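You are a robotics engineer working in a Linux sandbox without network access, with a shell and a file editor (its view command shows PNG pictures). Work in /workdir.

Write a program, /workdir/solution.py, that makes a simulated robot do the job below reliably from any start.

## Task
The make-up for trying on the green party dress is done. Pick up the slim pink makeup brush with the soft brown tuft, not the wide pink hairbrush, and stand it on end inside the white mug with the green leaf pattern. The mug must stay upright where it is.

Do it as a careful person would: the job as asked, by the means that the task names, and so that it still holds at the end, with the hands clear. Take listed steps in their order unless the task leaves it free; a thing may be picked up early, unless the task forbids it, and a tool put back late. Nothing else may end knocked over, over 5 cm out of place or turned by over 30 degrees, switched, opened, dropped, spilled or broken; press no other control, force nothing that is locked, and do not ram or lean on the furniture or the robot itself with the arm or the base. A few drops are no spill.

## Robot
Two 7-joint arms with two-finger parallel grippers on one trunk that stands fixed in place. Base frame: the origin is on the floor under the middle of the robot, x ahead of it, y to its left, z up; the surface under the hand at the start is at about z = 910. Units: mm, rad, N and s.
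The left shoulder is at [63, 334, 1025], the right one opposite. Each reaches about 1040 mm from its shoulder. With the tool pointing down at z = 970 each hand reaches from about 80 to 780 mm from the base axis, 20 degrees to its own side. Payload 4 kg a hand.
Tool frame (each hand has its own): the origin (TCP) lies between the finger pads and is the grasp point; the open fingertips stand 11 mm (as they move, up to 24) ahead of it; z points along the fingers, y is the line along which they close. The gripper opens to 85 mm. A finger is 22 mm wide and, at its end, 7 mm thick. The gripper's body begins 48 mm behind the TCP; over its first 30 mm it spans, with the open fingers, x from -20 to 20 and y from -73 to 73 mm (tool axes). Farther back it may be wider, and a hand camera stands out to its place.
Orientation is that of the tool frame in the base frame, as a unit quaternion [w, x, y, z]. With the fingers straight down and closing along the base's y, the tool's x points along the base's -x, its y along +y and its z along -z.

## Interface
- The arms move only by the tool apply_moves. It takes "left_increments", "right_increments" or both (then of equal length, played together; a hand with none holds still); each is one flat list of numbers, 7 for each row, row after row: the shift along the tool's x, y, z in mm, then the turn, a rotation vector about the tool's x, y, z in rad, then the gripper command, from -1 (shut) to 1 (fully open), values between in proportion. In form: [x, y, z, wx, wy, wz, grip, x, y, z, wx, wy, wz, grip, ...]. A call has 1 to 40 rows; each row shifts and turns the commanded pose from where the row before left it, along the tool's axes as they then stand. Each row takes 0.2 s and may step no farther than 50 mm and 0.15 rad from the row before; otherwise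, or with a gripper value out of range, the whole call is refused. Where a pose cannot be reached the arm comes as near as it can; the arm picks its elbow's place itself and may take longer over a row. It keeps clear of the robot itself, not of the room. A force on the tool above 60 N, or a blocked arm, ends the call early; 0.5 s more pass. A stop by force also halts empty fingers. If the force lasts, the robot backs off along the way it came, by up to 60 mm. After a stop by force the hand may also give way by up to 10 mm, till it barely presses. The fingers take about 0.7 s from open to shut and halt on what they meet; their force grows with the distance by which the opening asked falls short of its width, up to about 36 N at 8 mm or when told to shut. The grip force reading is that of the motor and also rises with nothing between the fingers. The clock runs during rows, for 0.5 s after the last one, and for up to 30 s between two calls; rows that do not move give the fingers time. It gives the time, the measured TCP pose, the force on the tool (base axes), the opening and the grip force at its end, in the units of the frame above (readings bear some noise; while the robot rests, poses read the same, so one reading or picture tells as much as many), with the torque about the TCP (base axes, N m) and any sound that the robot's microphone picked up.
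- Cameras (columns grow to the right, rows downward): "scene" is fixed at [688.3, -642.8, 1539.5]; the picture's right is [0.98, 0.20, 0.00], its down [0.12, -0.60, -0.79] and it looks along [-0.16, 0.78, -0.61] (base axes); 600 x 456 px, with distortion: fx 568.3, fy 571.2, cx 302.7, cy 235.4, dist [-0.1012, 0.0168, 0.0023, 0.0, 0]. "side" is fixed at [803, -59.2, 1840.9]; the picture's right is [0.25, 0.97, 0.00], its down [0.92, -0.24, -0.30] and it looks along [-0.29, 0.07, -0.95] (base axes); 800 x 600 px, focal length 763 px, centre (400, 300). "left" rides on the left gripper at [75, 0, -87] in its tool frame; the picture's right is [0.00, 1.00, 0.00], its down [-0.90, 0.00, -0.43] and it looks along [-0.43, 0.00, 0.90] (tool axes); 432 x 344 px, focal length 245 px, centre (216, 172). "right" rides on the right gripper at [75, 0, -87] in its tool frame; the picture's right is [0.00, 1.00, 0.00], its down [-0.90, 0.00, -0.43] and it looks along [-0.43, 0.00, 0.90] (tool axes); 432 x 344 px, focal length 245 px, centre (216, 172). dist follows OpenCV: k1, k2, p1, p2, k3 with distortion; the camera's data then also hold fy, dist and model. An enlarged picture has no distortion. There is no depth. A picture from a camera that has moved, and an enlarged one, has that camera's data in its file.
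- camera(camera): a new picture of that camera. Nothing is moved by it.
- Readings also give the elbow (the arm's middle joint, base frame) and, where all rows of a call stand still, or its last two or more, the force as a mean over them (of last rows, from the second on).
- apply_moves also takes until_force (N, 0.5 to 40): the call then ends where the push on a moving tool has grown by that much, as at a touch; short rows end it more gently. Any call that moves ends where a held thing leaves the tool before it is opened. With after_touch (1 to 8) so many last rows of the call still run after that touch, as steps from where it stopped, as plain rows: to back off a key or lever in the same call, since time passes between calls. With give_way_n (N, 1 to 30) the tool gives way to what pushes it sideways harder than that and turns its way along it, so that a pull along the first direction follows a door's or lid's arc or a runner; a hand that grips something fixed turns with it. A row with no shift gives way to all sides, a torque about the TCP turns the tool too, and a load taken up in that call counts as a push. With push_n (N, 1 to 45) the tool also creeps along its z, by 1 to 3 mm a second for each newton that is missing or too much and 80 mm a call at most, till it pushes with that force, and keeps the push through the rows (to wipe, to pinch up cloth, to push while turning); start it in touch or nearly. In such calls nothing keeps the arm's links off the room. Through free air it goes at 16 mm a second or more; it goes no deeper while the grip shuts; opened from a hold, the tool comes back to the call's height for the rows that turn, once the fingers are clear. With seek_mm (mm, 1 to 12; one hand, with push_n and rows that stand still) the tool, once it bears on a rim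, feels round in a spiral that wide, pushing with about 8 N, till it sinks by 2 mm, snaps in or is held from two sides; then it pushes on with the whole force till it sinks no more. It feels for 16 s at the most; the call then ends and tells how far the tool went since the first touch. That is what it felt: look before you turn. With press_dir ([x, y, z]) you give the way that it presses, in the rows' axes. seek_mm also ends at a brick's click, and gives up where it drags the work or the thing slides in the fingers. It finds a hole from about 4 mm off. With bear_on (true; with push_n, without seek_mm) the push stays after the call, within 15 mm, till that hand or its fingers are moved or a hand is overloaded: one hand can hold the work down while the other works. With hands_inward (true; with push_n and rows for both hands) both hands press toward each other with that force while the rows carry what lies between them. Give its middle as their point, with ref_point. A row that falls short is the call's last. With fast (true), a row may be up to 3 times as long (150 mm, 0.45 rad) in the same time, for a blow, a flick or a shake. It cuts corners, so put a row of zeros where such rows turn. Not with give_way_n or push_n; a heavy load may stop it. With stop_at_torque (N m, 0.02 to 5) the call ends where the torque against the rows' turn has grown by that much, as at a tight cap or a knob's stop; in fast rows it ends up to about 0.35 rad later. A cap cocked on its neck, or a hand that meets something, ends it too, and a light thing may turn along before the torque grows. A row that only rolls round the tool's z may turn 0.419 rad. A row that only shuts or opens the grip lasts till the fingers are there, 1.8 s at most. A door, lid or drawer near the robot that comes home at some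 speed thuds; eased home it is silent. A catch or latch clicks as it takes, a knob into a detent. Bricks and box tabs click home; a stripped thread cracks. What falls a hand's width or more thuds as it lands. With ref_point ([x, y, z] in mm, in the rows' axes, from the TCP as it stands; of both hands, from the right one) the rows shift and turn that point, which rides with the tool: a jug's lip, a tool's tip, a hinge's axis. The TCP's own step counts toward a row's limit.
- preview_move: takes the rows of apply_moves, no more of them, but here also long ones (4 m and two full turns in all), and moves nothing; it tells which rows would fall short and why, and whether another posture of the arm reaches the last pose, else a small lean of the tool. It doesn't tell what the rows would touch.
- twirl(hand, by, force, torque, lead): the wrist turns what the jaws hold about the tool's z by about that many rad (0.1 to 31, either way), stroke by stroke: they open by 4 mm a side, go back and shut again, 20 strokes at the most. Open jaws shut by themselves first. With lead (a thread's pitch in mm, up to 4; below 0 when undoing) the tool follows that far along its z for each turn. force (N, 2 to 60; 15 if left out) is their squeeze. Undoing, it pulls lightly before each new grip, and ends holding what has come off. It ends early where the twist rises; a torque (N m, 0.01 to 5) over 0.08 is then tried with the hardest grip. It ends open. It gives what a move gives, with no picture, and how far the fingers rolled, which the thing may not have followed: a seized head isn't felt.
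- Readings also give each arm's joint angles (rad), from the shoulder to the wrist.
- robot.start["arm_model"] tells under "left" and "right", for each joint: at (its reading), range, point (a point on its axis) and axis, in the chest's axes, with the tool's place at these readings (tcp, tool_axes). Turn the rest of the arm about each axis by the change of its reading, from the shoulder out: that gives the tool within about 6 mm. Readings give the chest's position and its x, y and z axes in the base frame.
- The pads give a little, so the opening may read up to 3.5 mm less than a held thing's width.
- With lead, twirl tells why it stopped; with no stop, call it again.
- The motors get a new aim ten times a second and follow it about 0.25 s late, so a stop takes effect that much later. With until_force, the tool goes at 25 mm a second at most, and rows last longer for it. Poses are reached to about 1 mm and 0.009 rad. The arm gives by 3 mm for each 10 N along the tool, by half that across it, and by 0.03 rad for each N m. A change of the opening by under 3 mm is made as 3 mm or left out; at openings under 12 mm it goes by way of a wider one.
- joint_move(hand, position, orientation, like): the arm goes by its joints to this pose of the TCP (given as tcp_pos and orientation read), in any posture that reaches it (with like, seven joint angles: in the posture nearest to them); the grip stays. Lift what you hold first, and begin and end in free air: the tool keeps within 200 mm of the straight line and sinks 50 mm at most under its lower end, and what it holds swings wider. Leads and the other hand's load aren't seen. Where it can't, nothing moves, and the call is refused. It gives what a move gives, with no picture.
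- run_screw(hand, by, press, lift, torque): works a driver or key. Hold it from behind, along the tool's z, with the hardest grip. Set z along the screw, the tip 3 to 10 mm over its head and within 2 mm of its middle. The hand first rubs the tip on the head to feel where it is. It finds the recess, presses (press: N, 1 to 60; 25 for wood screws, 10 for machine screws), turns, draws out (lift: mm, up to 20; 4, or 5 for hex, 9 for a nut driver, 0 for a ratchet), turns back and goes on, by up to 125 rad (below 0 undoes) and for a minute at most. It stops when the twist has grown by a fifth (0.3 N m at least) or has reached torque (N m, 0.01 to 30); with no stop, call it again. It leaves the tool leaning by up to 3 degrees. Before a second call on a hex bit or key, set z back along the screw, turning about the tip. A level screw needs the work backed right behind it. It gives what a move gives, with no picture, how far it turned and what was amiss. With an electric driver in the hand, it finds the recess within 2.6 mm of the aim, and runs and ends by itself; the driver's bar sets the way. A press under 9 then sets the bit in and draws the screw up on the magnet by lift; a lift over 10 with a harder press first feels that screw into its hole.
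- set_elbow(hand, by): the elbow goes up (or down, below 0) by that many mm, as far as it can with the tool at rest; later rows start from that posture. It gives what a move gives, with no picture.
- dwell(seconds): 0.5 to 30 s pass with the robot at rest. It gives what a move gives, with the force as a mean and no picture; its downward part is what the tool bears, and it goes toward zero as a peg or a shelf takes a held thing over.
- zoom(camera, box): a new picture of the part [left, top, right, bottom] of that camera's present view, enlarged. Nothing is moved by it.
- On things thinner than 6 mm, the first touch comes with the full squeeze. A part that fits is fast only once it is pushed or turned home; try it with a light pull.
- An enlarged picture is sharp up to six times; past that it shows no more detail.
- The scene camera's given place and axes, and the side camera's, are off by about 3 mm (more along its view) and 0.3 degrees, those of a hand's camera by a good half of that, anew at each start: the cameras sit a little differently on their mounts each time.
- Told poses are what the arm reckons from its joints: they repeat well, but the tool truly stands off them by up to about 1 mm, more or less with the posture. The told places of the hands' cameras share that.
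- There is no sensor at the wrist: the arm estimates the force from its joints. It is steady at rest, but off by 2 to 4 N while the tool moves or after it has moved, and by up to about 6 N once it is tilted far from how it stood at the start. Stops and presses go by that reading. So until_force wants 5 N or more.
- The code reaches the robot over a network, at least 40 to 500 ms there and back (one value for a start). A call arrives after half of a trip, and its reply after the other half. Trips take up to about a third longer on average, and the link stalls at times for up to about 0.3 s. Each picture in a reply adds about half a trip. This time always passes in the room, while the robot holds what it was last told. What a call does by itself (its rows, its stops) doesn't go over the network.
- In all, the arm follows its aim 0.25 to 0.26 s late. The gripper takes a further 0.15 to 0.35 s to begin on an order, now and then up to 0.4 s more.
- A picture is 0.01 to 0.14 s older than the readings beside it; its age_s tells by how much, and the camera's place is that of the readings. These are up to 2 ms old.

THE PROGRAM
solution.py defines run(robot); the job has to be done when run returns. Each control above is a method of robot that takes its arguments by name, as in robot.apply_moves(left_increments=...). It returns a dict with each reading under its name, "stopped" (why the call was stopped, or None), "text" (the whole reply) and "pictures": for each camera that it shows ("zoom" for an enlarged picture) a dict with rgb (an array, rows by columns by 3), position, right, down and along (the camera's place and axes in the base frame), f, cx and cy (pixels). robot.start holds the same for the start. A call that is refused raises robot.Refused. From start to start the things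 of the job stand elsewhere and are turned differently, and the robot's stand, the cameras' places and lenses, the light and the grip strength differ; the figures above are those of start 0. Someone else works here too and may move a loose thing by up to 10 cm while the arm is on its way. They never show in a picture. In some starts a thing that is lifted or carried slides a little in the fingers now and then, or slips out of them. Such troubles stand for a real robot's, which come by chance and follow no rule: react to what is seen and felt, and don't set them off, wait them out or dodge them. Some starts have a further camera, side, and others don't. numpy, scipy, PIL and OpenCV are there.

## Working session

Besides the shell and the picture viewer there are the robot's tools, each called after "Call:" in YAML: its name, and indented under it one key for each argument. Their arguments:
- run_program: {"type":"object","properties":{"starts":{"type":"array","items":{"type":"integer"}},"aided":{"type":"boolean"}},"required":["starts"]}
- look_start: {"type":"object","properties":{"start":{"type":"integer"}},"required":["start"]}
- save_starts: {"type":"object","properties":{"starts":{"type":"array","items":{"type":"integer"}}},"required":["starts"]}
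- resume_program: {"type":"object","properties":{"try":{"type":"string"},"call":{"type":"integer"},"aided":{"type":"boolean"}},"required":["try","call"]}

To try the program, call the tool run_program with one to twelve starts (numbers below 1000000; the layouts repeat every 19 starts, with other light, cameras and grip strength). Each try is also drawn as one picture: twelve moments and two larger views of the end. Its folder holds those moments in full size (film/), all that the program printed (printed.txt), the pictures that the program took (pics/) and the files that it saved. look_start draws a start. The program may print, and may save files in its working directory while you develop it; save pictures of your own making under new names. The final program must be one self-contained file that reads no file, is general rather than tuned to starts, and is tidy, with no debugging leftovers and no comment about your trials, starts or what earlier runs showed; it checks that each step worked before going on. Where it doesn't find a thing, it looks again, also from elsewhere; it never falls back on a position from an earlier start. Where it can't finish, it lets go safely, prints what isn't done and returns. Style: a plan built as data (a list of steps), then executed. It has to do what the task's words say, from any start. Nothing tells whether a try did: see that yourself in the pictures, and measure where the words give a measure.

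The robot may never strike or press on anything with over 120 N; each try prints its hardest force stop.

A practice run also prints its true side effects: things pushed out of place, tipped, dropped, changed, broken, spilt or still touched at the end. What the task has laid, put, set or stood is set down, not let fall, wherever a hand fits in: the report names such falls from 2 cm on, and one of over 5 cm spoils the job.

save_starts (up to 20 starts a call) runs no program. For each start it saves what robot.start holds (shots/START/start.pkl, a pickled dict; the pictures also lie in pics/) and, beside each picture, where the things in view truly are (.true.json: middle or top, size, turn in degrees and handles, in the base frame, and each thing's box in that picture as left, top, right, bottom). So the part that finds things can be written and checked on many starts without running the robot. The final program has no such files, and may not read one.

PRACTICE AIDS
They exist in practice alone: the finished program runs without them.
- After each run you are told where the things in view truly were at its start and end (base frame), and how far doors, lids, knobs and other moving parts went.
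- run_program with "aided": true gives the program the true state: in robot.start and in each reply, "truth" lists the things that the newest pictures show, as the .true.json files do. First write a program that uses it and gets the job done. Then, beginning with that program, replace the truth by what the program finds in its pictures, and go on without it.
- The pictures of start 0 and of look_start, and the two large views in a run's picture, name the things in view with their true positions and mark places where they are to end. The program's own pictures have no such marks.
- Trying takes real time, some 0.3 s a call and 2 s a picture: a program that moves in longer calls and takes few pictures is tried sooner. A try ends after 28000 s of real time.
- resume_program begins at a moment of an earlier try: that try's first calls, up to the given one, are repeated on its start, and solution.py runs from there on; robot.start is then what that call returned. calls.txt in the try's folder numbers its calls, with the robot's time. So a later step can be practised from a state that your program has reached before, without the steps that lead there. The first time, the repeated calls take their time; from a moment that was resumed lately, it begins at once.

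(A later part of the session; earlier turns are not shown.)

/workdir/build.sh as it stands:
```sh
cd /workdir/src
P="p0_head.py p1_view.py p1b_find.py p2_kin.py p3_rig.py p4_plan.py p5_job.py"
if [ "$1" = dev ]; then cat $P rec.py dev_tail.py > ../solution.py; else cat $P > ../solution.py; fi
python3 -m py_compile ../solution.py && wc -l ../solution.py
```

```bash
cd /workdir && cat src/p5_job.py; cat src/inject.py inj.py; cat src/dev_tail.py src/rec.py
```

```text
# ---------------------------------------------------------------- the job's steps

TURNS = np.radians(np.arange(-200, 201, 20))


class Job:
    """What is known of the room and the brush, and the steps that act on it."""

    def __init__(self, robot):
        self.rig = Rig(robot)
        self.fixed_cameras = [name for name in robot.start["pictures"] if name not in HANDS]
        self.first_views = [View(picture) for picture in robot.start["pictures"].values()]
        self.hand_views, self.others, self.rejected = [], [], set()
        self.brush = self.mug = self.mug_handle = None
        self.grasp = self.pick = self.carry = self.held = None
        self.must_shift, self.unseen, self.touch = False, 0, 5.0

    @property
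    def hand(self):
        return self.grasp.hand

    @property
    def things(self):
        """Everything that the hands keep clear of. The mug's handle fills a ring until it is seen."""
        if self.mug is None:
            return TRUNK + self.others
        if self.mug_handle is None:
            handle = Prism(self.mug, 0, (0, 0), 68, RIM_Z - 10)
        else:
            handle = Prism(self.mug + 42 * heading(self.mug_handle)[:2], self.mug_handle, (12, 0), 14, RIM_Z - 10)
        return TRUNK + self.others + [Prism(self.mug, 0, (0, 0), RIM_RADIUS + 3, RIM_Z), handle]

    def close_view(self, camera, low, high):
        """An enlarged picture of the mug and the space above it, between these heights."""
        corners = np.array([[*(self.mug + aside), z] for aside in product((-60, 60), repeat=2) for z in (low, high)])
        return self.rig.look_closer(camera, self.rig.look(camera), corners)

    def travel(self, hand, routes):
        """Take the best of these routes that the robot finds in reach."""
        route = next((route for route in routes[:8] if self.rig.reaches(hand, route.waypoints)), None)
        return route is not None and self.rig.move(hand, route.waypoints)

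    def withdraw(self, hand):
        """Open an empty hand and take it up and out from among the things."""
        pose = self.rig.pose(hand)
        if pose[2] < TRAVEL_Z - 10:
            self.rig.open_to(hand, max(self.rig.width(hand), GRASP_OPENING))
            self.rig.move(hand, drawn_back(pose) if abs(pose[4]) > 0.7 else at_least(pose, pose[2] + 60))
        if self.rig.width(hand) < 80:
            self.rig.open_to(hand, 85.0)

    def go_to_lookout(self, lookout):
        goals = {hand: mirrored(lookout, hand) for hand in HANDS}
        waiting = sorted(HANDS, key=lambda hand: length(self.rig.pose(hand)[:3] - goals[OTHER[hand]][:3]))
        for hand in waiting * 2:
            if hand in waiting and (self.rig.unwind(hand, goals[hand]) or
                                    self.travel(hand, free_routes(self.rig, hand, goals[hand], self.things))):
                waiting.remove(hand)

    def note_mug(self, view):
        """Take the mug's place from this view; tells how far it has moved, None if it doesn't show."""
        found = leaf_mug(view)
        if found is None or found[1] < 0.45:
            return None
        moved, self.mug = length(found[0] - self.mug), found[0]
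        if moved > 15:
            self.mug_handle = mug_handle([view, *map(self.rig.look, self.fixed_cameras)], self.mug)
        return moved

    def check_mug(self):
        """Look at the mug with the free hand, else with the fixed cameras; tells how far it has moved."""
        moved = self.note_mug(self.rig.look(OTHER[self.hand]))
        for camera in self.fixed_cameras:
            if moved is None:
                found = leaf_mug(view := self.rig.look(camera))
                if found is not None:
                    moved = self.note_mug(view) if length(found[0] - self.mug) > 20 else 0.0
        return moved or 0.0

    def check_hold(self):
        if "left the tool" in (self.rig.reading["stopped"] or "") or self.rig.width(self.hand) < 5:
            self.held = None
            raise Setback("the brush left the fingers")

    def move_held(self, waypoints, stride=25.0, **options):
        arrived = self.rig.move(self.hand, waypoints, stride, 0.1, **options)
        self.check_hold()
        return arrived

    def survey(self):
        """Find the brush, the mug and what stands around them, from more places if need be."""
        for hand in HANDS:
            self.withdraw(hand)
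        views, self.first_views = self.first_views or [self.rig.look(hand) for hand in HANDS], []
        brushes, mugs, self.hand_views = [], [], []
        for lookout in LOOKOUTS:
            self.go_to_lookout(lookout)
            new = [self.rig.look(camera) for camera in (*HANDS, *self.fixed_cameras)]
            self.hand_views += new[:2]
            views += new
            for view in new if brushes or mugs else views:
                brush, mug, trust = lying_brush(view), leaf_mug(view), 1.0 if view in new else 0.5
                brushes += [(trust * brush.score, brush)] if brush else []
                mugs += [(trust * mug[1] * (1.5 if view in new[:2] else 1), mug[0])] if mug else []
            if mugs:
                self.mug = max(mugs, key=lambda pair: pair[0])[1]
                if not brushes and self.stands_in_mug(new):
                    return "check"
            if brushes and mugs:
                self.brush = max(brushes, key=lambda pair: pair[0])[1]
                self.mug_handle = mug_handle(views, self.mug)
                self.others = gift_box(views) + steel_dish(views)
                return None
        raise Setback("the makeup brush isn't to be seen" if mugs else "the mug isn't to be seen", weight=8)

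    def choices(self, grasps, goals, awkwardness):
        """These grasps with their routes to the brush and on to the goals, best first."""
        choices = []
        for grasp in grasps:
            for pick in pick_routes(self.rig, grasp, self.brush, self.things)[:1]:
                down = pick.waypoints[-1]
                held = in_hand(self.brush, down)
                carries = carry_routes(self.rig.arms[grasp.hand], pick.postures[-1], down, held, goals(held, down), self.things)
                choices += [Choice(pick.cost + carry.cost + awkwardness(grasp), grasp, pick, carry, held) for carry in carries[:4]]
        return sorted(choices, key=lambda choice: choice.cost)

    def standing_choices(self):
        """Ways to take the brush straight to the mug."""
        return self.choices([grasp for grasp in STANDING_GRASPS if grasp not in self.rejected],
                            lambda held, down: standing_goals(held, self.mug, down[3] + TURNS),
                            lambda grasp: 1.2 * (0.5 - grasp.slant))

    def shifting_choices(self):
        """Ways to move the brush to a more open place first."""
        spots = free_spots(self.hand_views, self.brush, self.things)[:12]
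        return self.choices([grasp for grasp in MOVING_GRASPS if spots and grasp not in self.rejected],
                            lambda held, down: laying_goals(held, spots, down),
                            lambda grasp: abs(grasp.station - 100) / 40 + abs(grasp.slant))

    def watching_routes(self, hand, holder_yaw, keep_off, avoid_here=False):
        """Ways of the free hand to where it sees the mug and stays clear of the balls keep_off."""
        poses, costs = watching_poses(hand, self.mug, holder_yaw)
        costs += 10 * avoid_here * shortfall(length(poses[:, :3] - self.rig.pose(hand)[:3]), 160)
        return free_routes(self.rig, hand, poses, self.things, costs, keep_off.reshape(-1, 4))

    def with_watchers(self, choices):
        """Some unlike choices, each with the free hand's routes to its post, best first."""
        pairs, kinds = [], set()
        for choice in choices:
            grasp, yaw = choice.grasp, choice.carry.waypoints[1][3]
            kind = grasp.hand, grasp.side, round(wrap(yaw) / 0.4)
            if kind not in kinds and len(kinds) < 8:
                kinds.add(kind)
                swept = [loaded_arm(self.rig.arms[grasp.hand], choice.held, route.poses, route.postures)
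                         for route in (choice.pick, choice.carry)]
                routes = self.watching_routes(OTHER[grasp.hand], yaw, np.vstack(swept))
                pairs += [(choice, routes)] if routes else []
        return sorted(pairs, key=lambda pair: pair[0].cost + 0.5 * pair[1][0].cost)

    def choose(self):
        """Settle on a hand and a grasp, and post the other hand where its camera sees the mug."""
        for hand in HANDS:
            self.withdraw(hand)
        for self.must_shift in (False, True):
            choices = self.shifting_choices() if self.must_shift else self.standing_choices()
            for (_, self.grasp, self.pick, self.carry, _), routes in self.with_watchers(choices):
                if self.travel(OTHER[self.hand], routes):
                    if self.rig.reaches(self.hand, np.vstack([self.pick.waypoints, self.carry.waypoints])):
                        return
                    self.rejected.add(self.grasp)
                    raise Setback("the planned way is out of reach", "choose")
        self.rejected.clear()
        raise Setback("no way to take the brush was found", weight=6)

    def refresh_pick(self, brush):
        """Follow a small change in the brush's place; a large one calls for a new choice."""
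        if brush is None:
            self.unseen += 1
            if self.unseen > 1:
                self.rejected.update(grasp for grasp in STANDING_GRASPS + MOVING_GRASPS
                                     if (grasp.hand, grasp.side, grasp.slant) == (self.hand, self.grasp.side, self.grasp.slant))
            raise Setback("the brush doesn't show under the hand")
        planned, self.brush = self.pick.waypoints[-1], brush
        change = grasp_pose(brush, self.grasp) - planned
        change[3] = wrap(change[3])
        waypoints = self.pick.waypoints + change
        gap = gap_to_things(carried(hand_balls(GRASP_OPENING), between(waypoints[1:], (6, 3))), self.things).min()
        if length(change[:2]) > 25 or abs(change[3]) > 0.25 or gap < 2:
            self.rig.move(self.hand, at_least(self.rig.pose(self.hand), self.pick.waypoints[1][2]))
            raise Setback("the brush or the mug is elsewhere now", "choose")
        self.pick = self.pick._replace(waypoints=waypoints)
        return length(change[:2]) + 100 * abs(change[3])

    def approach(self):
        """Go over the brush and measure it from there, until it is seen to lie still."""
        self.rig.open_to(self.hand, GRASP_OPENING)
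        if not self.rig.move(self.hand, self.pick.waypoints[:2]):
            self.rejected.add(self.grasp)
            raise Setback("the hand didn't get over the brush")
        self.check_mug()
        for _ in range(6):
            if self.refresh_pick(lying_brush(self.rig.look(self.hand))) < 3:
                return
        raise Setback("the brush doesn't lie still")

    def take(self):
        """Come down around the brush, see that it is still there, and shut the fingers."""
        if not self.rig.move(self.hand, self.pick.waypoints[2], stride=25):
            self.rejected.add(self.grasp)
            raise Setback("the hand didn't get down to the brush")
        self.check_mug()
        self.refresh_pick(beside_fingers(self.rig.look(self.hand), self.brush))
        close, down = self.pick.waypoints[2:]
        self.rig.move(self.hand, close)
        self.rig.move(self.hand, down, stride=5, until_force=7)
        if self.rig.pose(self.hand)[2] > down[2] + 4:
            self.rejected.add(self.grasp)
            raise Setback("the fingers met something above the counter")
        if handle_share(self.rig.look(self.hand), self.brush) < 0.5:
            raise Setback("the brush isn't between the fingers")
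        pose = self.rig.pose(self.hand)
        self.rig.open_to(self.hand, 0.0)
        if not 7 < self.rig.width(self.hand) < 29:
            raise Setback("the fingers didn't shut on the brush")
        self.held = in_hand(self.brush, pose)
        self.rejected.clear()

    def lift(self):
        self.move_held(self.rig.pose(self.hand) + [0, 0, 35, 0, 0], stride=12)
        return "lay down" if self.must_shift else None

    def routes_held(self, goals):
        rig, hand = self.rig, self.hand
        return carry_routes(rig.arms[hand], rig.joints(hand), rig.pose(hand), self.held, goals,
                            self.things, rig.balls(OTHER[hand]))

    def carry_to_mug(self):
        """Swing the brush upright on the way to a place above the mug."""
        self.check_mug()
        planned = self.carry.waypoints[1][3] - self.carry.waypoints[0][3]
        now = self.rig.pose(self.hand)[3]
        planned = now + wrap(self.carry.waypoints[0][3] - now) + planned
        for attempt in range(2):
            routes = self.routes_held(standing_goals(self.held, self.mug, now + np.append(TURNS, planned - now)))
            routes.sort(key=lambda route: route.cost + 1.5 * abs(np.sin(route.waypoints[1][3] - planned)))
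            route = next((route for route in routes[:10] if self.rig.reaches(self.hand, route.waypoints)), None)
            if route:
                self.carry = route._replace(waypoints=route.waypoints[[1, 1, 2, 3]])
                if self.move_held(route.waypoints[:2]):
                    return
                raise Setback("the way to the mug was blocked", "carry")
            watcher = OTHER[self.hand]
            self.travel(watcher, free_routes(self.rig, watcher, mirrored(PARKING, watcher), self.things))
        raise Setback("the mug is out of reach with this grasp", "lay down")

    def measure_over_mug(self):
        """Measure the mug and the brush in the hand in one picture; tells whether some camera showed both."""
        rig = self.rig
        if self.check_mug() > 25:
            raise Setback("the mug is elsewhere now", "carry")
        for camera in (OTHER[self.hand], *self.fixed_cameras):
            view = self.close_view(camera, TABLE_Z, RIM_Z + 150)
            mug, clear = mug_rim(view, self.mug, 20)
            if clear > 0.3:
                if camera in HANDS:
                    self.mug = mug
                view.place[:2] += self.mug - mug
                held = held_brush(view, rig.pose(self.hand)[:3], rig.frame(self.hand), self.held)
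                if held:
                    self.held = held
                    return True
        return False

    def aim(self):
        """Bring the tip over the mug's mouth, until a picture shows it there."""
        rig, yaw, reposted = self.rig, self.rig.pose(self.hand)[3], 0
        for _ in range(7):
            if not self.measure_over_mug():
                reposted += 1
                if reposted > 2:
                    raise Setback("the brush's tip and the mug's rim don't both show", "lay down")
                path = between(np.vstack([rig.pose(self.hand), standing_goals(self.held, self.mug, [yaw])[0]]), (1, 3, 2))
                postures, _ = rig.arms[self.hand].follow(rig.joints(self.hand), path[None])
                swept = loaded_arm(rig.arms[self.hand], self.held, path, postures[0])
                self.travel(OTHER[self.hand], self.watching_routes(OTHER[self.hand], yaw, swept, avoid_here=True))
                continue
            goal = upright_pose(self.held, self.mug, yaw, RIM_Z + 22)
            if not 0.5 < abs(goal[4]) < 1.55:
                raise Setback("the brush has turned too far in the fingers", "lay down")
            miss = goal - rig.pose(self.hand)
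            if length(miss[:2]) < 3.5 and abs(miss[2]) < 12 and abs(miss[4]) < 0.05:
                return
            if not self.move_held(goal, stride=12):
                raise Setback("the hand didn't get over the mug", "carry")
        raise Setback("the tip doesn't settle over the mug", "carry")

    def tip(self):
        return self.rig.pose(self.hand)[:3] + self.rig.frame(self.hand) @ self.held.tip

    def lowest_tip_z(self, pose):
        """How low the tip can go with the hand turned like this before the fingers near the rim."""
        upward = tool_frame(pose)[2]
        fingertips = FINGER_REACH * upward[2] - FINGER_HALF_WIDTH * abs(upward[0])
        return RIM_Z + 2 - fingertips + upward @ self.held.tip

    def lower(self):
        """Lower the brush until its tip is felt, or seen, to be on the mug's floor."""
        rig, top = self.rig, self.rig.pose(self.hand)
        top[:2] = upright_pose(self.held, self.mug, top[3], RIM_Z)[:2]
        start_z, lowest = self.tip()[2], self.lowest_tip_z(top)
        for tip_z, stride in ((MUG_FLOOR_Z + 14, 10), (MUG_FLOOR_Z - 12, 2), (MUG_FLOOR_Z - 12, 2)):
            self.move_held(top + [0, 0, max(tip_z, lowest) - start_z, 0, 0], stride, until_force=self.touch + stride / 5)
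            touched, height = bool(rig.reading["stopped"]), self.tip()[2] - MUG_FLOOR_Z
            if (touched and not 8 < height < 45) or height < lowest - MUG_FLOOR_Z + 2:
                break
        if touched and height > 30:
            self.touch += 1
            setback = Setback("the brush met something above the mug's floor", "aim", weight=2)
        elif not touched and height > 12:
            setback = Setback("the brush has slid too far in the fingers", "lay down")
        elif self.check_mug() > 18:
            setback = Setback("the mug is elsewhere now", "carry")
        else:
            self.move_held(rig.pose(self.hand) + [0, 0, 1.0 * touched, 0, 0])
            return
        self.move_held(top + [0, 0, 15, 0, 0], stride=15)
        raise setback

    def release(self):
        self.rig.open_to(self.hand, RELEASE_OPENING)
        self.held = None
        if not self.rig.move(self.hand, drawn_back(self.rig.pose(self.hand)), stride=15):
            raise Setback("the hand didn't get clear of the brush")
        self.rig.shift(self.hand, [0, 0, 50], stride=25)

    def stands_in_mug(self, views):
        return any(standing_brush(view, self.mug) > 0.55 and mug_rim(view, self.mug, 12)[1] > 0.3 for view in views)

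    def check(self):
        """See that the brush stands in the upright mug with the hands away."""
        self.rig.robot.dwell(seconds=1.0)
        views = (self.close_view(camera, TABLE_Z, RIM_Z + 100) for camera in (*HANDS, *self.fixed_cameras))
        if not self.stands_in_mug(views):
            raise Setback("the brush isn't seen to stand in the mug", weight=4)
        return "end"

    def lay_down(self):
        """Lay the held brush on bare counter, to take it anew from there."""
        rig, now = self.rig, self.rig.pose(self.hand)
        level = unit(np.sign(self.held.axis[0]) * heading(now[3]))
        spots = free_spots(self.hand_views, Brush(now[:3] - FERRULE_STATION * level, level, 1.0), self.things)
        for some in (spots[:4], spots[4:12], spots[12:60]):
            for route in self.routes_held(laying_goals(self.held, some, now))[:6] if some else ():
                if rig.reaches(self.hand, route.waypoints):
                    down = route.waypoints[2]
                    if not self.move_held(np.vstack([route.waypoints[:2], down + [0, 0, 25, 0, 0]])):
                        raise Setback("the way down to the counter was blocked", "lay down", weight=3)
                    self.move_held(down - [0, 0, 2, 0, 0], stride=3, until_force=6)
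                    rig.open_to(self.hand, GRASP_OPENING)
                    self.held = None
                    return "survey"
        raise Setback("no free place to lay the brush down", "carry", weight=4)

    def give_up(self):
        """Leave the brush on the counter and take the hands away."""
        try:
            if self.held:
                self.lay_down()
        except Setback:
            if self.held:
                self.rig.shift(self.hand, [0, 0, TABLE_Z - self.rig.pose(self.hand)[2]], stride=8, until_force=6)
        for hand in HANDS:
            self.withdraw(hand)


# A step that returns nothing is followed by the next one, otherwise by the one it names.
PLAN = [
    ("survey", Job.survey),
    ("choose", Job.choose),
    ("approach", Job.approach),
    ("take", Job.take),
    ("lift", Job.lift),
    ("carry", Job.carry_to_mug),
    ("aim", Job.aim),
    ("lower", Job.lower),
    ("release", Job.release),
    ("check", Job.check),
    ("lay down", Job.lay_down),
]
PATIENCE = 24


def run(robot):
    job, names = Job(robot), [name for name, _ in PLAN]
    name, patience, trouble = names[0], PATIENCE, None
    while name != "end" and patience > 0:
        index = names.index(name)
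        patience -= 2 * (name == "lay down")
        try:
            name = PLAN[index][1](job) or names[index + 1]
        except Setback as setback:
            trouble = f"{name}: {setback}"
            print(trouble)
            name, patience = setback.back, patience - setback.weight
        except robot.Refused as refusal:
            trouble = f"{name}: refused: {refusal}"
            print(trouble)
            name, patience = "carry" if job.held else "survey", patience - 4
    if name == "end":
        print("Done: the makeup brush stands in the leaf mug.")
    else:
        job.give_up()
        print(f"Not done: the makeup brush doesn't stand in the leaf mug ({trouble}).")
_MODES=eval(open('/workdir/modes.txt').read()) if False else MODES_HERE
def _inject(robot):
    T={t['name']:t for t in robot.start.get('truth',[])}
    key=round(robot.start['left_tcp_pos'][0]),round(robot.start['left_tcp_pos'][1])
    mode=min(_MODES,key=lambda m:np.hypot(m[0]-key[0],m[1]-key[1]))[2]; _log('!! mode',mode)
    state={'n':0}
    def once(name,before):
        i=[n for n,_ in PLAN].index(name); f=PLAN[i][1]; done=[]
        def g(job):
            if not done: done.append(1); before(job)
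            return f(job)
        PLAN[i]=(name,g)
    if mode=='mug':
        real=Job.check_mug
        def a(job): job.mug=job.mug+[-40,70]; Job.check_mug=lambda s:0.0
        def b(job): Job.check_mug=real
        once('choose',a); once('aim',b)
    if mode=='drop':
        def d(job): job.rig.shift(job.hand,[0,70,0]); job.rig.open_to(job.hand,50); job.rig.open_to(job.hand,0); job.check_hold()
        once('aim',d)
    if mode=='dropin':
        def d(job): job.rig.open_to(job.hand,50); job.rig.robot.dwell(seconds=1); job.rig.open_to(job.hand,0); job.check_hold()
        once('lower',d)
    if mode=='park':
        global watching_poses
        watching_poses=lambda hand,mug,yaw:(mirrored(PARKING,hand),np.zeros(2))
    if mode=='giveup':
        def d(job): raise Setback('injected',weight=99)
        once('aim',d)
    if mode=='rim':
        def d(job): job.mug=job.mug+[0,30]
        once('lower',d)
    if mode=='noside':
        once('survey',lambda job:(job.fixed_cameras.remove('side'),job.first_views.pop()))
_run2=run
def run(robot):
    _inject(robot); _run2(robot)
import sys,subprocess
from data import *
M=[]
for a in sys.argv[1:]:
    i,m=a.split(':'); p=start(int(i))[0]['left_tcp_pos']; M.append((p[0],p[1],m))
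subprocess.run(['sh','build.sh','dev'])
s=open('src/inject.py').read().split('\n',1)[1]
open('solution.py','a').write(f'\n_MODES={M!r}\n'+s); print(M)

_run=run
def _wrap(name,f):
    def g(job):
        t=_tm.process_time(); _log('==',name); R=job.rig.robot
        try: return f(job)
        finally:
            T=R.truth; o=f'   -> cpu {_tm.process_time()-t:.1f}'
            if name in('survey','approach','take') and job.brush is not None:
                o+=f' ferrule {(job.brush.tip+116*job.brush.axis).round(1)} yaw {np.degrees(np.arctan2(job.brush.axis[1],job.brush.axis[0])):.1f}'
                if 'makeup brush' in T:
                    b=T['makeup brush']; h=heading(np.radians(b['yaw'])); e=job.brush.tip+86.5*job.brush.axis-b['centre']; o+=f" err along {e@h:.1f} side {e@np.cross(UP,h):.1f} true yaw {b['yaw']}"
            if name in('survey','aim') and job.mug is not None:
                o+=f' mug {job.mug.round(1)}'
                if 'leaf mug' in T: o+=f" err {(job.mug-T['leaf mug']['top'][:2]).round(1)}"
            if name=='survey': o+=f" handle {job.mug_handle and round(np.degrees(job.mug_handle))} others {[(p.centre.tolist(),round(np.degrees(p.yaw)),p.rounding) for p in job.others]}"
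            if name=='choose' and job.grasp: o+=f' {job.grasp} shift={job.must_shift} costs {job.pick.cost:.2f} {job.carry.cost:.2f} lift {job.carry.waypoints[0][2]:.0f} stage {job.carry.waypoints[1].round(2)}'
            if name in('take','aim','lower') and job.held: o+=f' held {job.held.tip.round(1)} {np.degrees(np.arctan2(job.held.axis[0],-job.held.axis[2])):.1f} tip {job.tip().round(1)}'
            _log(o)
    return g
PLAN=[(n,_wrap(n,f)) for n,f in PLAN]
def run(robot):
    _run(_Rec(robot))
import pickle as _pk, time as _tm
_pr=print
def _log(*a):
    with open('dev.txt','a') as f: _pr(*a,file=f)
def print(*a):
    _pr(*a); _log('!!',*a)
class _Rec:
    def __init__(s,robot):
        s._r=robot; s.start=robot.start; s.Refused=robot.Refused; s.n=0; s.truth={}; s.last=dict(robot.start); s.note('start',robot.start,{})
    def note(s,name,r,k):
        for t in r.get('truth',[]): s.truth[t['name']]=t
        if 'left_tcp_pos' in r: s.last=r
        if r.get('pictures'):
            _pk.dump(dict(pictures=r['pictures'],truth=r.get('truth'),args=k,reading={a:b for a,b in s.last.items() if a not in('pictures','truth','text')}),open(f'{s.n:03d}_{name}.pkl','wb'))
        if name=='apply_moves':
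            h='left' if 'left_increments' in k else 'right'
            extra=[l for l in r['text'].split('\n') if not l.startswith(("left joints","right joints","stopped in",'left_','right_','time_s','chest'))]
            b=[(t['centre'],t['yaw'],t['tilt'],t['foot_top_z']) for t in r.get('truth',[]) if t['name']=='makeup brush']
            _log(f"   #{s.n} t={r['time_s']} {h} n={len(k[h+'_increments'])//7} {r[h+'_tcp_pos']} w={r[h+'_gripper_width']} F={r[h+'_contact_force']} q={np.round(r[h+'_joint angles'],2).tolist()} stop={r['stopped']} {extra} {b or ''}")
        if name=='joint_move': _log(f"   #{s.n} t={r['time_s']} joint {k['hand']} {r[k['hand']+'_tcp_pos']} q={np.round(r[k['hand']+'_joint angles'],2).tolist()} stop={r['stopped']}")
        if name=='preview_move' and 'fall short' in r['text']: _log(f'   #{s.n} preview',r['text'][:200])
        s.n+=1
    def __getattr__(s,name):
        def f(**k):
            try: r=getattr(s._r,name)(**k)
            except s.Refused as e: _log('   refused',name,str(e)[:200]); raise
            s.note(name,r,k); return r
        return f
```

```bash
cd /workdir && ls runs | tail -12; ls runs/011_start27 | head -80; cat runs/011_start27/dev.txt | cut -c1-260 | head -120
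```

```text
010_start13
010_start14
010_start15
010_start16
010_start17
010_start19
011_start21
011_start27
011_start28
011_start33
011_start35
011_start37
000_start.pkl
004_camera.pkl
005_camera.pkl
006_camera.pkl
007_camera.pkl
013_camera.pkl
014_camera.pkl
016_camera.pkl
017_camera.pkl
021_camera.pkl
022_camera.pkl
026_camera.pkl
027_camera.pkl
028_camera.pkl
029_camera.pkl
035_camera.pkl
036_camera.pkl
037_camera.pkl
039_camera.pkl
040_camera.pkl
044_camera.pkl
045_camera.pkl
049_camera.pkl
050_camera.pkl
051_camera.pkl
052_camera.pkl
058_camera.pkl
059_camera.pkl
060_camera.pkl
062_camera.pkl
063_camera.pkl
066_camera.pkl
069_camera.pkl
076_camera.pkl
077_camera.pkl
080_camera.pkl
081_camera.pkl
082_camera.pkl
083_camera.pkl
089_camera.pkl
090_camera.pkl
092_camera.pkl
093_camera.pkl
098_camera.pkl
099_camera.pkl
100_camera.pkl
101_camera.pkl
107_camera.pkl
108_camera.pkl
110_camera.pkl
111_camera.pkl
116_camera.pkl
117_camera.pkl
118_camera.pkl
119_camera.pkl
126_camera.pkl
127_camera.pkl
129_camera.pkl
130_camera.pkl
135_camera.pkl
136_camera.pkl
137_camera.pkl
138_camera.pkl
144_camera.pkl
145_camera.pkl
147_camera.pkl
148_camera.pkl
153_camera.pkl
154_camera.pkl
155_camera.pkl
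156_camera.pkl
163_camera.pkl
164_camera.pkl
166_camera.pkl
167_camera.pkl
172_camera.pkl
173_camera.pkl
174_camera.pkl
175_camera.pkl
181_camera.pkl
!! mode drop
== survey
   #1 t=1.7 joint left [400.6, 190.3, 1229.9] q=[0.52, -0.08, -0.01, 1.4, 0.17, 1.51, 2.63] stop=None
   #2 t=2.8 right n=2 [425.9, -173.3, 1169.5] w=85.1 F=[0.3, 0.3, -0.7] q=[-0.09, 0.27, -0.7, 1.21, 0.17, 1.72, 2.57] stop=None [] [([603.0, 11.0, 926.0], -158.0, 0, [910.0, 941.0])]
   #3 t=5.4 joint right [400.2, -190.5, 1230.3] q=[0.52, -0.08, -0.01, 1.4, 0.18, 1.52, 2.62] stop=None
   -> cpu 0.6 ferrule [579.6  -3.7 922.9] yaw -158.5 err along -2.3 side 5.1 true yaw -158.0 mug [392.2 -47.7] err [-0.8  0.3] handle 115 others [([790.0, -38.0], 15, 3.0), ([790.0, -38.0], 0, 48.0), ([608.0, -364.0], 0, 150.0)]
== choose
   #9 t=12.3 right n=7 [197.3, -119.1, 1259.8] w=85.1 F=[0.1, -1.0, 0.1] q=[0.71, -0.46, -0.44, 1.62, 0.26, 1.48, 2.37] stop=None [] [([603.0, 11.0, 926.0], -158.0, 0, [910.0, 941.0])]
   -> cpu 3.1 Grasp(hand='left', station=118.0, side=-1, slant=0.33) shift=False costs 0.72 2.02 lift 1010 stage [ 3.93230e+02 -4.07500e+01  1.17564e+03  4.56000e+00  1.06000e+00]
== approach
   #11 t=14.3 left n=3 [400.1, 190.2, 1230.3] w=44.0 F=[-0.6, 2.3, 1.2] q=[0.52, -0.08, -0.01, 1.4, 0.17, 1.52, 2.63] stop=None [] [([603.0, 11.0, 926.0], -158.0, 0, [910.0, 941.0])]
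   #12 t=16.9 left n=9 [525.0, -25.7, 1089.8] w=44.0 F=[-0.6, -1.7, -0.3] q=[0.79, 0.57, -0.04, 0.99, 0.33, 1.47, 1.93] stop=None [] [([603.0, 11.0, 926.0], -158.0, 0, [910.0, 941.0])]
   -> cpu 0.0 ferrule [579.6  -1.7 922.9] yaw -157.9 err along -3.0 side 2.9 true yaw -158.0
== take
   #15 t=19.2 left n=6 [573.1, -4.1, 972.6] w=44.0 F=[-1.8, -0.9, 1.1] q=[0.7, 0.67, -0.04, 1.19, 0.35, 1.16, 1.9] stop=None [] [([603.0, 11.0, 926.0], -158.0, 0, [910.0, 941.0])]
   -> cpu 0.0 ferrule [579.6  -1.7 922.9] yaw -157.9 err along -3.0 side 2.9 true yaw -158.0
!! take: the brush doesn't show under the hand
== survey
   #18 t=20.9 left n=3 [572.8, -4.3, 973.5] w=44.0 F=[-1.9, -1.1, 1.3] q=[0.7, 0.67, -0.04, 1.19, 0.35, 1.16, 1.9] stop=None [] [([603.0, 11.0, 926.0], -158.0, 0, [910.0, 941.0])]
   #19 t=22.0 left n=2 [572.6, -3.3, 1032.7] w=44.0 F=[-1.6, -1.1, 0.2] q=[0.69, 0.63, -0.06, 1.07, 0.34, 1.3, 1.95] stop=None [] [([603.0, 11.0, 926.0], -158.0, 0, [910.0, 941.0])]
   #20 t=23.8 left n=3 [572.7, -3.2, 1032.7] w=85.1 F=[-1.2, -0.9, 0.7] q=[0.7, 0.63, -0.05, 1.07, 0.34, 1.3, 1.95] stop=None [] [([603.0, 11.0, 926.0], -158.0, 0, [910.0, 941.0])]
   #23 t=25.7 left n=4 [573.2, -3.9, 1169.9] w=85.1 F=[-1.8, 0.4, 0.4] q=[0.71, 0.69, -0.03, 0.51, 0.32, 1.78, 2.11] stop=None [] [([603.0, 11.0, 926.0], -158.0, 0, [910.0, 941.0])]
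   #24 t=28.8 joint left [399.5, 190.5, 1229.9] q=[0.52, -0.08, -0.01, 1.4, 0.17, 1.51, 2.62] stop=None
   #25 t=30.8 joint right [399.9, -190.3, 1230.5] q=[0.53, -0.08, -0.0, 1.4, 0.17, 1.52, 2.62] stop=None
   -> cpu 0.5 ferrule [580.4  -4.2 922.9] yaw -158.1 err along -2.8 side 5.7 true yaw -158.0 mug [392.4 -47.3] err [-0.6  0.7] handle 115 others [([786.0, -42.0], 15, 3.0), ([786.0, -42.0], 0, 48.0), ([608.0, -364.0], 0, 150.0)]
== choose
   #31 t=37.5 right n=7 [197.5, -118.8, 1259.4] w=85.1 F=[-0.5, -0.1, -0.5] q=[0.7, -0.45, -0.45, 1.62, 0.24, 1.49, 2.38] stop=None [] [([603.0, 11.0, 926.0], -158.0, 0, [910.0, 941.0])]
   -> cpu 3.0 Grasp(hand='left', station=118.0, side=-1, slant=0.33) shift=False costs 0.65 2.02 lift 1010 stage [ 3.93390e+02 -4.03400e+01  1.17564e+03  4.57000e+00  1.06000e+00]
== approach
   #33 t=39.5 left n=3 [399.8, 190.2, 1229.9] w=44.5 F=[1.0, 0.2, 2.4] q=[0.52, -0.08, -0.01, 1.4, 0.17, 1.52, 2.62] stop=None [] [([603.0, 11.0, 926.0], -158.0, 0, [910.0, 941.0])]
   #34 t=41.9 left n=9 [525.6, -27.8, 1090.9] w=44.5 F=[-1.9, 0.5, 0.6] q=[0.8, 0.57, -0.04, 0.98, 0.33, 1.47, 1.92] stop=None [] [([603.0, 11.0, 926.0], -158.0, 0, [910.0, 941.0])]
   -> cpu 0.1 ferrule [579.2  -1.6 922.9] yaw -157.9 err along -2.7 side 2.7 true yaw -158.0
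== take
   #38 t=44.5 left n=6 [571.6, -3.7, 972.7] w=44.5 F=[-2.4, -0.4, 0.6] q=[0.7, 0.66, -0.04, 1.2, 0.35, 1.15, 1.9] stop=None [] [([603.0, 11.0, 926.0], -158.0, 0, [910.0, 941.0])]
   -> cpu 0.0 ferrule [579.2  -1.6 922.9] yaw -157.9 err along -2.7 side 2.7 true yaw -158.0
!! take: the brush doesn't show under the hand
== survey
   #41 t=46.2 left n=3 [571.6, -3.1, 972.1] w=44.5 F=[-1.9, -0.5, 0.6] q=[0.7, 0.66, -0.04, 1.2, 0.35, 1.15, 1.9] stop=None [] [([603.0, 11.0, 926.0], -158.0, 0, [910.0, 941.0])]
   #42 t=47.2 left n=2 [571.5, -3.6, 1032.5] w=44.5 F=[0.9, -0.6, 1.3] q=[0.7, 0.63, -0.06, 1.07, 0.34, 1.31, 1.96] stop=None [] [([603.0, 11.0, 926.0], -158.0, 0, [910.0, 941.0])]
   #43 t=49.5 left n=3 [571.7, -3.8, 1033.0] w=85.1 F=[0.0, 1.2, 0.3] q=[0.69, 0.63, -0.06, 1.06, 0.34, 1.31, 1.95] stop=None [] [([603.0, 11.0, 926.0], -158.0, 0, [910.0, 941.0])]
   #46 t=51.6 left n=4 [572.4, -4.0, 1169.4] w=85.1 F=[-2.0, -0.2, 0.4] q=[0.72, 0.7, -0.02, 0.5, 0.32, 1.79, 2.12] stop=None [] [([603.0, 11.0, 926.0], -158.0, 0, [910.0, 941.0])]
   #47 t=54.8 joint left [399.6, 190.7, 1230.5] q=[0.52, -0.08, -0.01, 1.4, 0.18, 1.51, 2.62] stop=None
   #48 t=56.8 joint right [400.1, -190.5, 1229.4] q=[0.55, -0.08, 0.02, 1.4, 0.18, 1.52, 2.63] stop=None
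   -> cpu 0.5 ferrule [579.6  -4.2 922.9] yaw -158.6 err along -2.0 side 5.6 true yaw -158.0 mug [392.1 -47.1] err [-0.9  0.9] handle 115 others [([790.0, -42.0], 15, 3.0), ([790.0, -42.0], 0, 48.0), ([608.0, -364.0], 0, 150.0)]
== choose
   #54 t=63.8 right n=7 [196.5, -117.7, 1260.5] w=85.1 F=[0.7, 0.2, -1.7] q=[0.72, -0.45, -0.45, 1.62, 0.26, 1.49, 2.35] stop=None [] [([603.0, 11.0, 926.0], -158.0, 0, [910.0, 941.0])]
   -> cpu 3.3 Grasp(hand='left', station=118.0, side=-1, slant=0.15) shift=False costs 0.47 2.21 lift 1010 stage [ 393.07  -40.39 1172.29    4.56    1.24]
== approach
   #56 t=65.8 left n=3 [399.9, 190.3, 1230.3] w=44.5 F=[-1.5, 0.2, 0.9] q=[0.52, -0.08, -0.01, 1.4, 0.18, 1.51, 2.62] stop=None [] [([603.0, 11.0, 926.0], -158.0, 0, [910.0, 941.0])]
   #57 t=68.3 left n=9 [552.5, -15.0, 1095.6] w=44.5 F=[1.4, 1.1, 2.5] q=[0.68, 0.69, -0.0, 0.71, 0.14, 1.67, 2.12] stop=None [] [([603.0, 11.0, 926.0], -158.0, 0, [910.0, 941.0])]
   -> cpu 0.1 ferrule [578.8  -1.6 922.9] yaw -158.1 err along -2.3 side 2.7 true yaw -158.0
== take
   #61 t=70.8 left n=6 [573.9, -3.9, 970.5] w=44.5 F=[0.3, 1.8, 1.1] q=[0.64, 0.73, 0.01, 1.04, 0.12, 1.29, 2.09] stop=None [] [([603.0, 11.0, 926.0], -158.0, 0, [910.0, 941.0])]
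   #64 t=72.2 left n=1 [575.0, -2.6, 972.7] w=44.5 F=[-0.5, 0.0, 0.2] q=[0.64, 0.72, 0.01, 1.04, 0.12, 1.3, 2.1] stop=None [] [([603.0, 11.0, 926.0], -158.0, 0, [910.0, 941.0])]
   #65 t=74.2 left n=7 [574.8, -3.2, 937.7] w=44.5 F=[0.4, -1.7, 0.2] q=[0.64, 0.75, 0.01, 1.11, 0.14, 1.21, 2.08] stop=None [] [([603.0, 11.0, 926.0], -158.0, 0, [910.0, 941.0])]
   #67 t=76.3 left n=3 [575.1, -3.4, 938.4] w=20.7 F=[0.4, -1.7, 0.3] q=[0.64, 0.75, 0.01, 1.11, 0.14, 1.21, 2.08] stop=None [] [([604.0, 9.0, 926.0], -157.0, 3, [909.0, 942.0])]
   -> cpu 0.1 ferrule [578.8  -1.6 922.9] yaw -158.1 err along -2.1 side 0.5 true yaw -157.0 held [-115.2   -0.    40.8] 77.3 tip [686.4  41.6 915.7]
== lift
   #68 t=77.6 left n=3 [574.9, -3.4, 972.3] w=20.7 F=[1.0, 0.6, 0.5] q=[0.64, 0.73, 0.0, 1.03, 0.14, 1.3, 2.09] stop=None [] [([604.0, 9.0, 960.0], -157.0, 3, [943.0, 976.0])]
   -> cpu 0.0
== carry
   #71 t=82.7 left n=20 [390.9, -40.6, 1173.1] w=19.9 F=[0.5, 0.1, 0.3] q=[-0.0, 0.28, -0.28, 1.82, -1.26, 1.28, 2.03] stop=None [] [([389.0, -48.0, 1143.0], -94.0, 80, [1054.0, 1231.0])]
   -> cpu 0.1
   #72 t=83.7 left n=2 [390.7, 28.6, 1173.5] w=19.9 F=[-1.6, 1.3, 3.0] q=[-0.14, 0.26, -0.22, 1.84, -1.19, 1.45, 2.09] stop=None [] [([389.0, 22.0, 1143.0], -95.0, 80, [1055.0, 1231.0])]
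   #73 t=85.6 left n=3 [390.9, 28.4, 1173.3] w=50.4 F=[-1.2, 1.9, 3.8] q=[-0.14, 0.26, -0.22, 1.85, -1.19, 1.45, 2.1] stop=None ['heard: thud, thud'] [([196.0, 104.0, 53.0], 136.0, 119, [23.0, 83.0])]
   #74 t=87.7 left n=3 [390.9, 28.4, 1173.3] w=0.0 F=[-1.1, 1.9, 3.8] q=[-0.14, 0.26, -0.22, 1.85, -1.19, 1.45, 2.1] stop=None [] [([299.0, 136.0, 8.0], 93.0, 127, [-25.0, 40.0])]
!! aim: the brush left the fingers
== survey
   #75 t=89.9 left n=3 [390.9, 28.4, 1173.3] w=85.1 F=[-1.2, 1.9, 3.8] q=[-0.14, 0.26, -0.22, 1.85, -1.19, 1.45, 2.1] stop=None [] [([299.0, 136.0, 8.0], 93.0, 125, [-24.0, 39.0])]
   #78 t=95.2 joint left [400.4, 189.9, 1229.8] q=[0.52, -0.08, -0.01, 1.4, 0.18, 1.51, 2.62] stop=None
   #79 t=97.2 joint right [400.5, -190.2, 1230.1] q=[0.53, -0.08, 0.0, 1.4, 0.17, 1.51, 2.63] stop=None
   -> cpu 0.5 ferrule [216.  135.2 922.9] yaw 91.6 err along -25.9 side 83.6 true yaw 93.0 mug [392.6 -47.3] err [-0.4  0.7] handle 120 others [([786.0, -42.0], 15, 3.0), ([786.0, -42.0], 0, 48.0), ([608.0, -368.0], 0, 150.0)]
== choose
   #85 t=107.4 right n=23 [453.1, -239.5, 1113.9] w=85.1 F=[0.5, 1.7, -1.5] q=[-0.16, 0.08, 0.39, 2.12, -1.18, 1.32, 2.15] stop=None [] [([299.0, 136.0, 8.0], 93.0, 125, [-24.0, 39.0])]
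   -> cpu 3.4 Grasp(hand='left', station=118.0, side=1, slant=0.15) shift=False costs 1.02 2.30 lift 1010 stage [ 385.96  -48.66 1172.29    3.34   -1.24]
== approach
   #87 t=109.4 left n=3 [400.1, 189.8, 1229.7] w=44.0 F=[0.0, 0.1, 0.4] q=[0.52, -0.08, -0.01, 1.4, 0.18, 1.51, 2.62] stop=None [] [([299.0, 136.0, 8.0], 93.0, 125, [-24.0, 39.0])]
   #88 t=113.0 left n=15 [215.0, 140.2, 1100.0] w=44.0 F=[0.0, 0.4, 1.9] q=[0.53, -0.19, -0.25, 1.84, -0.07, 1.45, 0.78] stop=None [] [([299.0, 136.0, 8.0], 93.0, 125, [-24.0, 39.0])]
   -> cpu 0.0 ferrule [216.  135.2 922.9] yaw 91.6 err along -25.9 side 83.6 true yaw 93.0
!! approach: the brush doesn't show under the hand
== survey
   #91 t=115.4 left n=3 [215.3, 140.0, 1100.5] w=85.1 F=[0.4, 1.0, 1.6] q=[0.53, -0.19, -0.25, 1.84, -0.08, 1.45, 0.78] stop=None [] [([299.0, 136.0, 8.0], 93.0, 125, [-24.0, 39.0])]
   #94 t=116.9 left n=2 [215.1, 140.1, 1170.0] w=85.1 F=[-0.5, 1.3, -0.2] q=[0.53, -0.19, -0.24, 1.62, -0.07, 1.67, 0.78] stop=None [] [([299.0, 136.0, 8.0], 93.0, 125, [-24.0, 39.0])]
   #95 t=123.0 joint left [400.1, 190.1, 1229.7] q=[0.58, -0.08, 0.04, 1.41, 0.18, 1.51, 2.62] stop=None
   #96 t=124.1 right n=2 [453.2, -238.5, 1169.8] w=85.1 F=[0.3, 1.1, -2.4] q=[-0.14, 0.0, 0.38, 1.99, -1.12, 1.37, 1.94] stop=None [] [([299.0, 136.0, 8.0], 93.0, 125, [-24.0, 39.0])]
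   #97 t=128.6 joint right [399.7, -189.5, 1230.5] q=[0.51, -0.08, -0.02, 1.4, 0.18, 1.51, 2.62] stop=None
   -> cpu 0.6 ferrule [216.2 135.  922.9] yaw 91.4 err along -26.1 side 83.6 true yaw 93.0 mug [392.8 -47.9] err [-0.2  0.1] handle 120 others [([790.0, -42.0], 15, 3.0), ([790.0, -42.0], 0, 48.0), ([608.0, -368.0], 0, 150.0)]
== choose
   #103 t=138.7 right n=23 [454.2, -239.6, 1113.0] w=85.1 F=[0.2, 0.8, -0.7] q=[-0.13, 0.1, 0.44, 2.12, -1.19, 1.34, 2.17] stop=None [] [([299.0, 136.0, 8.0], 93.0, 125, [-24.0, 39.0])]
   -> cpu 3.3 Grasp(hand='left', station=118.0, side=1, slant=0.0) shift=False costs 0.67 2.42 lift 1010 stage [ 387.12  -49.02 1169.76    3.34   -1.39]
== approach
   #105 t=140.7 left n=3 [400.0, 189.9, 1229.8] w=44.5 F=[-0.1, 0.3, 2.0] q=[0.58, -0.08, 0.04, 1.41, 0.18, 1.51, 2.62] stop=None [] [([299.0, 136.0, 8.0], 93.0, 125, [-24.0, 39.0])]
   #106 t=144.3 left n=15 [216.3, 136.6, 1097.6] w=44.5 F=[0.3, 2.9, -0.2] q=[0.61, -0.15, -0.22, 1.82, -0.04, 1.47, 0.71] stop=None [] [([299.0, 136.0, 8.0], 93.0, 125, [-24.0, 39.0])]
   -> cpu 0.0 ferrule [216.2 135.  922.9] yaw 91.4 err along -26.1 side 83.6 true yaw 93.0
!! approach: the brush doesn't show under the hand
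== survey
   #109 t=146.7 left n=3 [216.1, 136.3, 1097.4] w=84.8 F=[1.9, 2.6, 0.1] q=[0.61, -0.15, -0.22, 1.82, -0.04, 1.47, 0.72] stop=None [] [([299.0, 136.0, 8.0], 93.0, 125, [-24.0, 39.0])]
   #112 t=148.2 left n=2 [215.7, 136.6, 1171.0] w=84.8 F=[0.4, 0.9, 0.4] q=[0.61, -0.16, -0.22, 1.6, -0.03, 1.69, 0.71] stop=None [] [([299.0, 136.0, 8.0], 93.0, 125, [-24.0, 39.0])]
   #113 t=154.5 joint left [400.4, 190.7, 1229.5] q=[0.62, -0.08, 0.08, 1.4, 0.18, 1.51, 2.62] stop=None
   #114 t=155.7 right n=2 [454.4, -238.7, 1170.3] w=85.1 F=[1.8, 0.7, -2.1] q=[-0.11, 0.01, 0.42, 1.99, -1.13, 1.38, 1.96] stop=None [] [([299.0, 136.0, 8.0], 93.0, 125, [-24.0, 39.0])]
   #115 t=160.3 joint right [400.3, -189.7, 1229.6] q=[0.52, -0.07, -0.01, 1.4, 0.17, 1.52, 2.63] stop=None
   -> cpu 0.5 ferrule [216.5 135.  922.9] yaw 90.9 err along -26.1 side 83.5 true yaw 93.0 mug [392.1 -47.6] err [-0.9  0.4] handle 120 others [([790.0, -42.0], 15, 3.0), ([790.0, -42.0], 0, 48.0), ([608.0, -368.0], 0, 150.0)]
== choose
   #121 t=169.8 right n=23 [453.5, -239.2, 1113.8] w=85.1 F=[0.4, 1.7, -0.4] q=[-0.12, 0.09, 0.44, 2.12, -1.19, 1.33, 2.17] stop=None [] [([299.0, 136.0, 8.0], 93.0, 125, [-24.0, 39.0])]
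   -> cpu 2.8 Grasp(hand='left', station=118.0, side=-1, slant=0.15) shift=False costs 1.28 2.15 lift 1010 stage [ 385.46  -48.83 1172.29    6.47    1.24]
== approach
   #123 t=171.9 left n=3 [400.0, 190.3, 1229.7] w=44.5 F=[-0.4, 2.7, 1.7] q=[0.63, -0.08, 0.08, 1.4, 0.18, 1.51, 2.62] stop=None [] [([299.0, 136.0, 8.0], 93.0, 125, [-24.0, 39.0])]
   #124 t=176.7 left n=21 [308.0, 164.8, 1165.2] w=44.5 F=[1.2, 2.3, -0.3] q=[0.68, 0.11, 0.07, 1.38, 0.03, 1.85, 0.17] stop=None [] [([299.0, 136.0, 8.0], 93.0, 125, [-24.0, 39.0])]
   #125 t=181.4 left n=20 [216.4, 139.6, 1099.8] w=44.5 F=[2.2, 0.3, 0.3] q=[0.58, -0.19, -0.2, 1.84, -0.07, 1.44, -2.35] stop=None [] [([299.0, 136.0, 8.0], 93.0, 125, [-24.0, 39.0])]
   -> cpu 0.0 ferrule [216.5 135.  922.9] yaw 90.9 err along -26.1 side 83.5 true yaw 93.0
!! approach: the brush doesn't show under the hand
== survey
   #128 t=183.7 left n=3 [216.6, 139.7, 1099.9] w=84.8 F=[2.0, 0.4, 0.3] q=[0.58, -0.18, -0.2, 1.84, -0.07, 1.44, -2.35] stop=None [] [([299.0, 136.0, 8.0], 93.0, 125, [-24.0, 39.0])]
   #131 t=185.2 left n=2 [216.5, 139.9, 1169.5] w=84.8 F=[0.4, -0.1, 0.2] q=[0.56, -0.18, -0.2, 1.62, -0.07, 1.66, -2.35] stop=None [] [([299.0, 136.0, 8.0], 93.0, 125, [-24.0, 39.0])]
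   #132 t=200.3 joint left [399.5, 190.2, 1230.4] q=[0.6, -0.08, 0.06, 1.4, 0.19, 1.51, 2.61] stop=None
   #133 t=201.4 right n=2 [453.2, -239.3, 1170.9] w=85.1 F=[1.1, 0.6, -2.3] q=[-0.1, 0.01, 0.42, 1.99, -1.12, 1.38, 1.95] stop=None [] [([299.0, 136.0, 8.0], 93.0, 125, [-24.0, 39.0])]
   #134 t=206.0 joint right [400.2, -190.3, 1230.4] q=[0.52, -0.08, -0.01, 1.4, 0.17, 1.51, 2.62] stop=None
   -> cpu 0.6 ferrule [216.  135.2 922.9] yaw 91.6 err along -25.9 side 83.6 true yaw 93.0 mug [392.1 -47.2] err [-0.9  0.8] handle 120 others [([790.0, -42.0], 15, 3.0), ([790.0, -42.0], 0, 48.0), ([608.0, -368.0], 0, 150.0)]
== choose
   #140 t=215.9 right n=23 [453.5, -238.1, 1113.2] w=85.1 F=[0.0, 1.1, -0.8] q=[-0.12, 0.09, 0.43, 2.11, -1.18, 1.33, 2.15] stop=None [] [([299.0, 136.0, 8.0], 93.0, 125, [-24.0, 39.0])]
```

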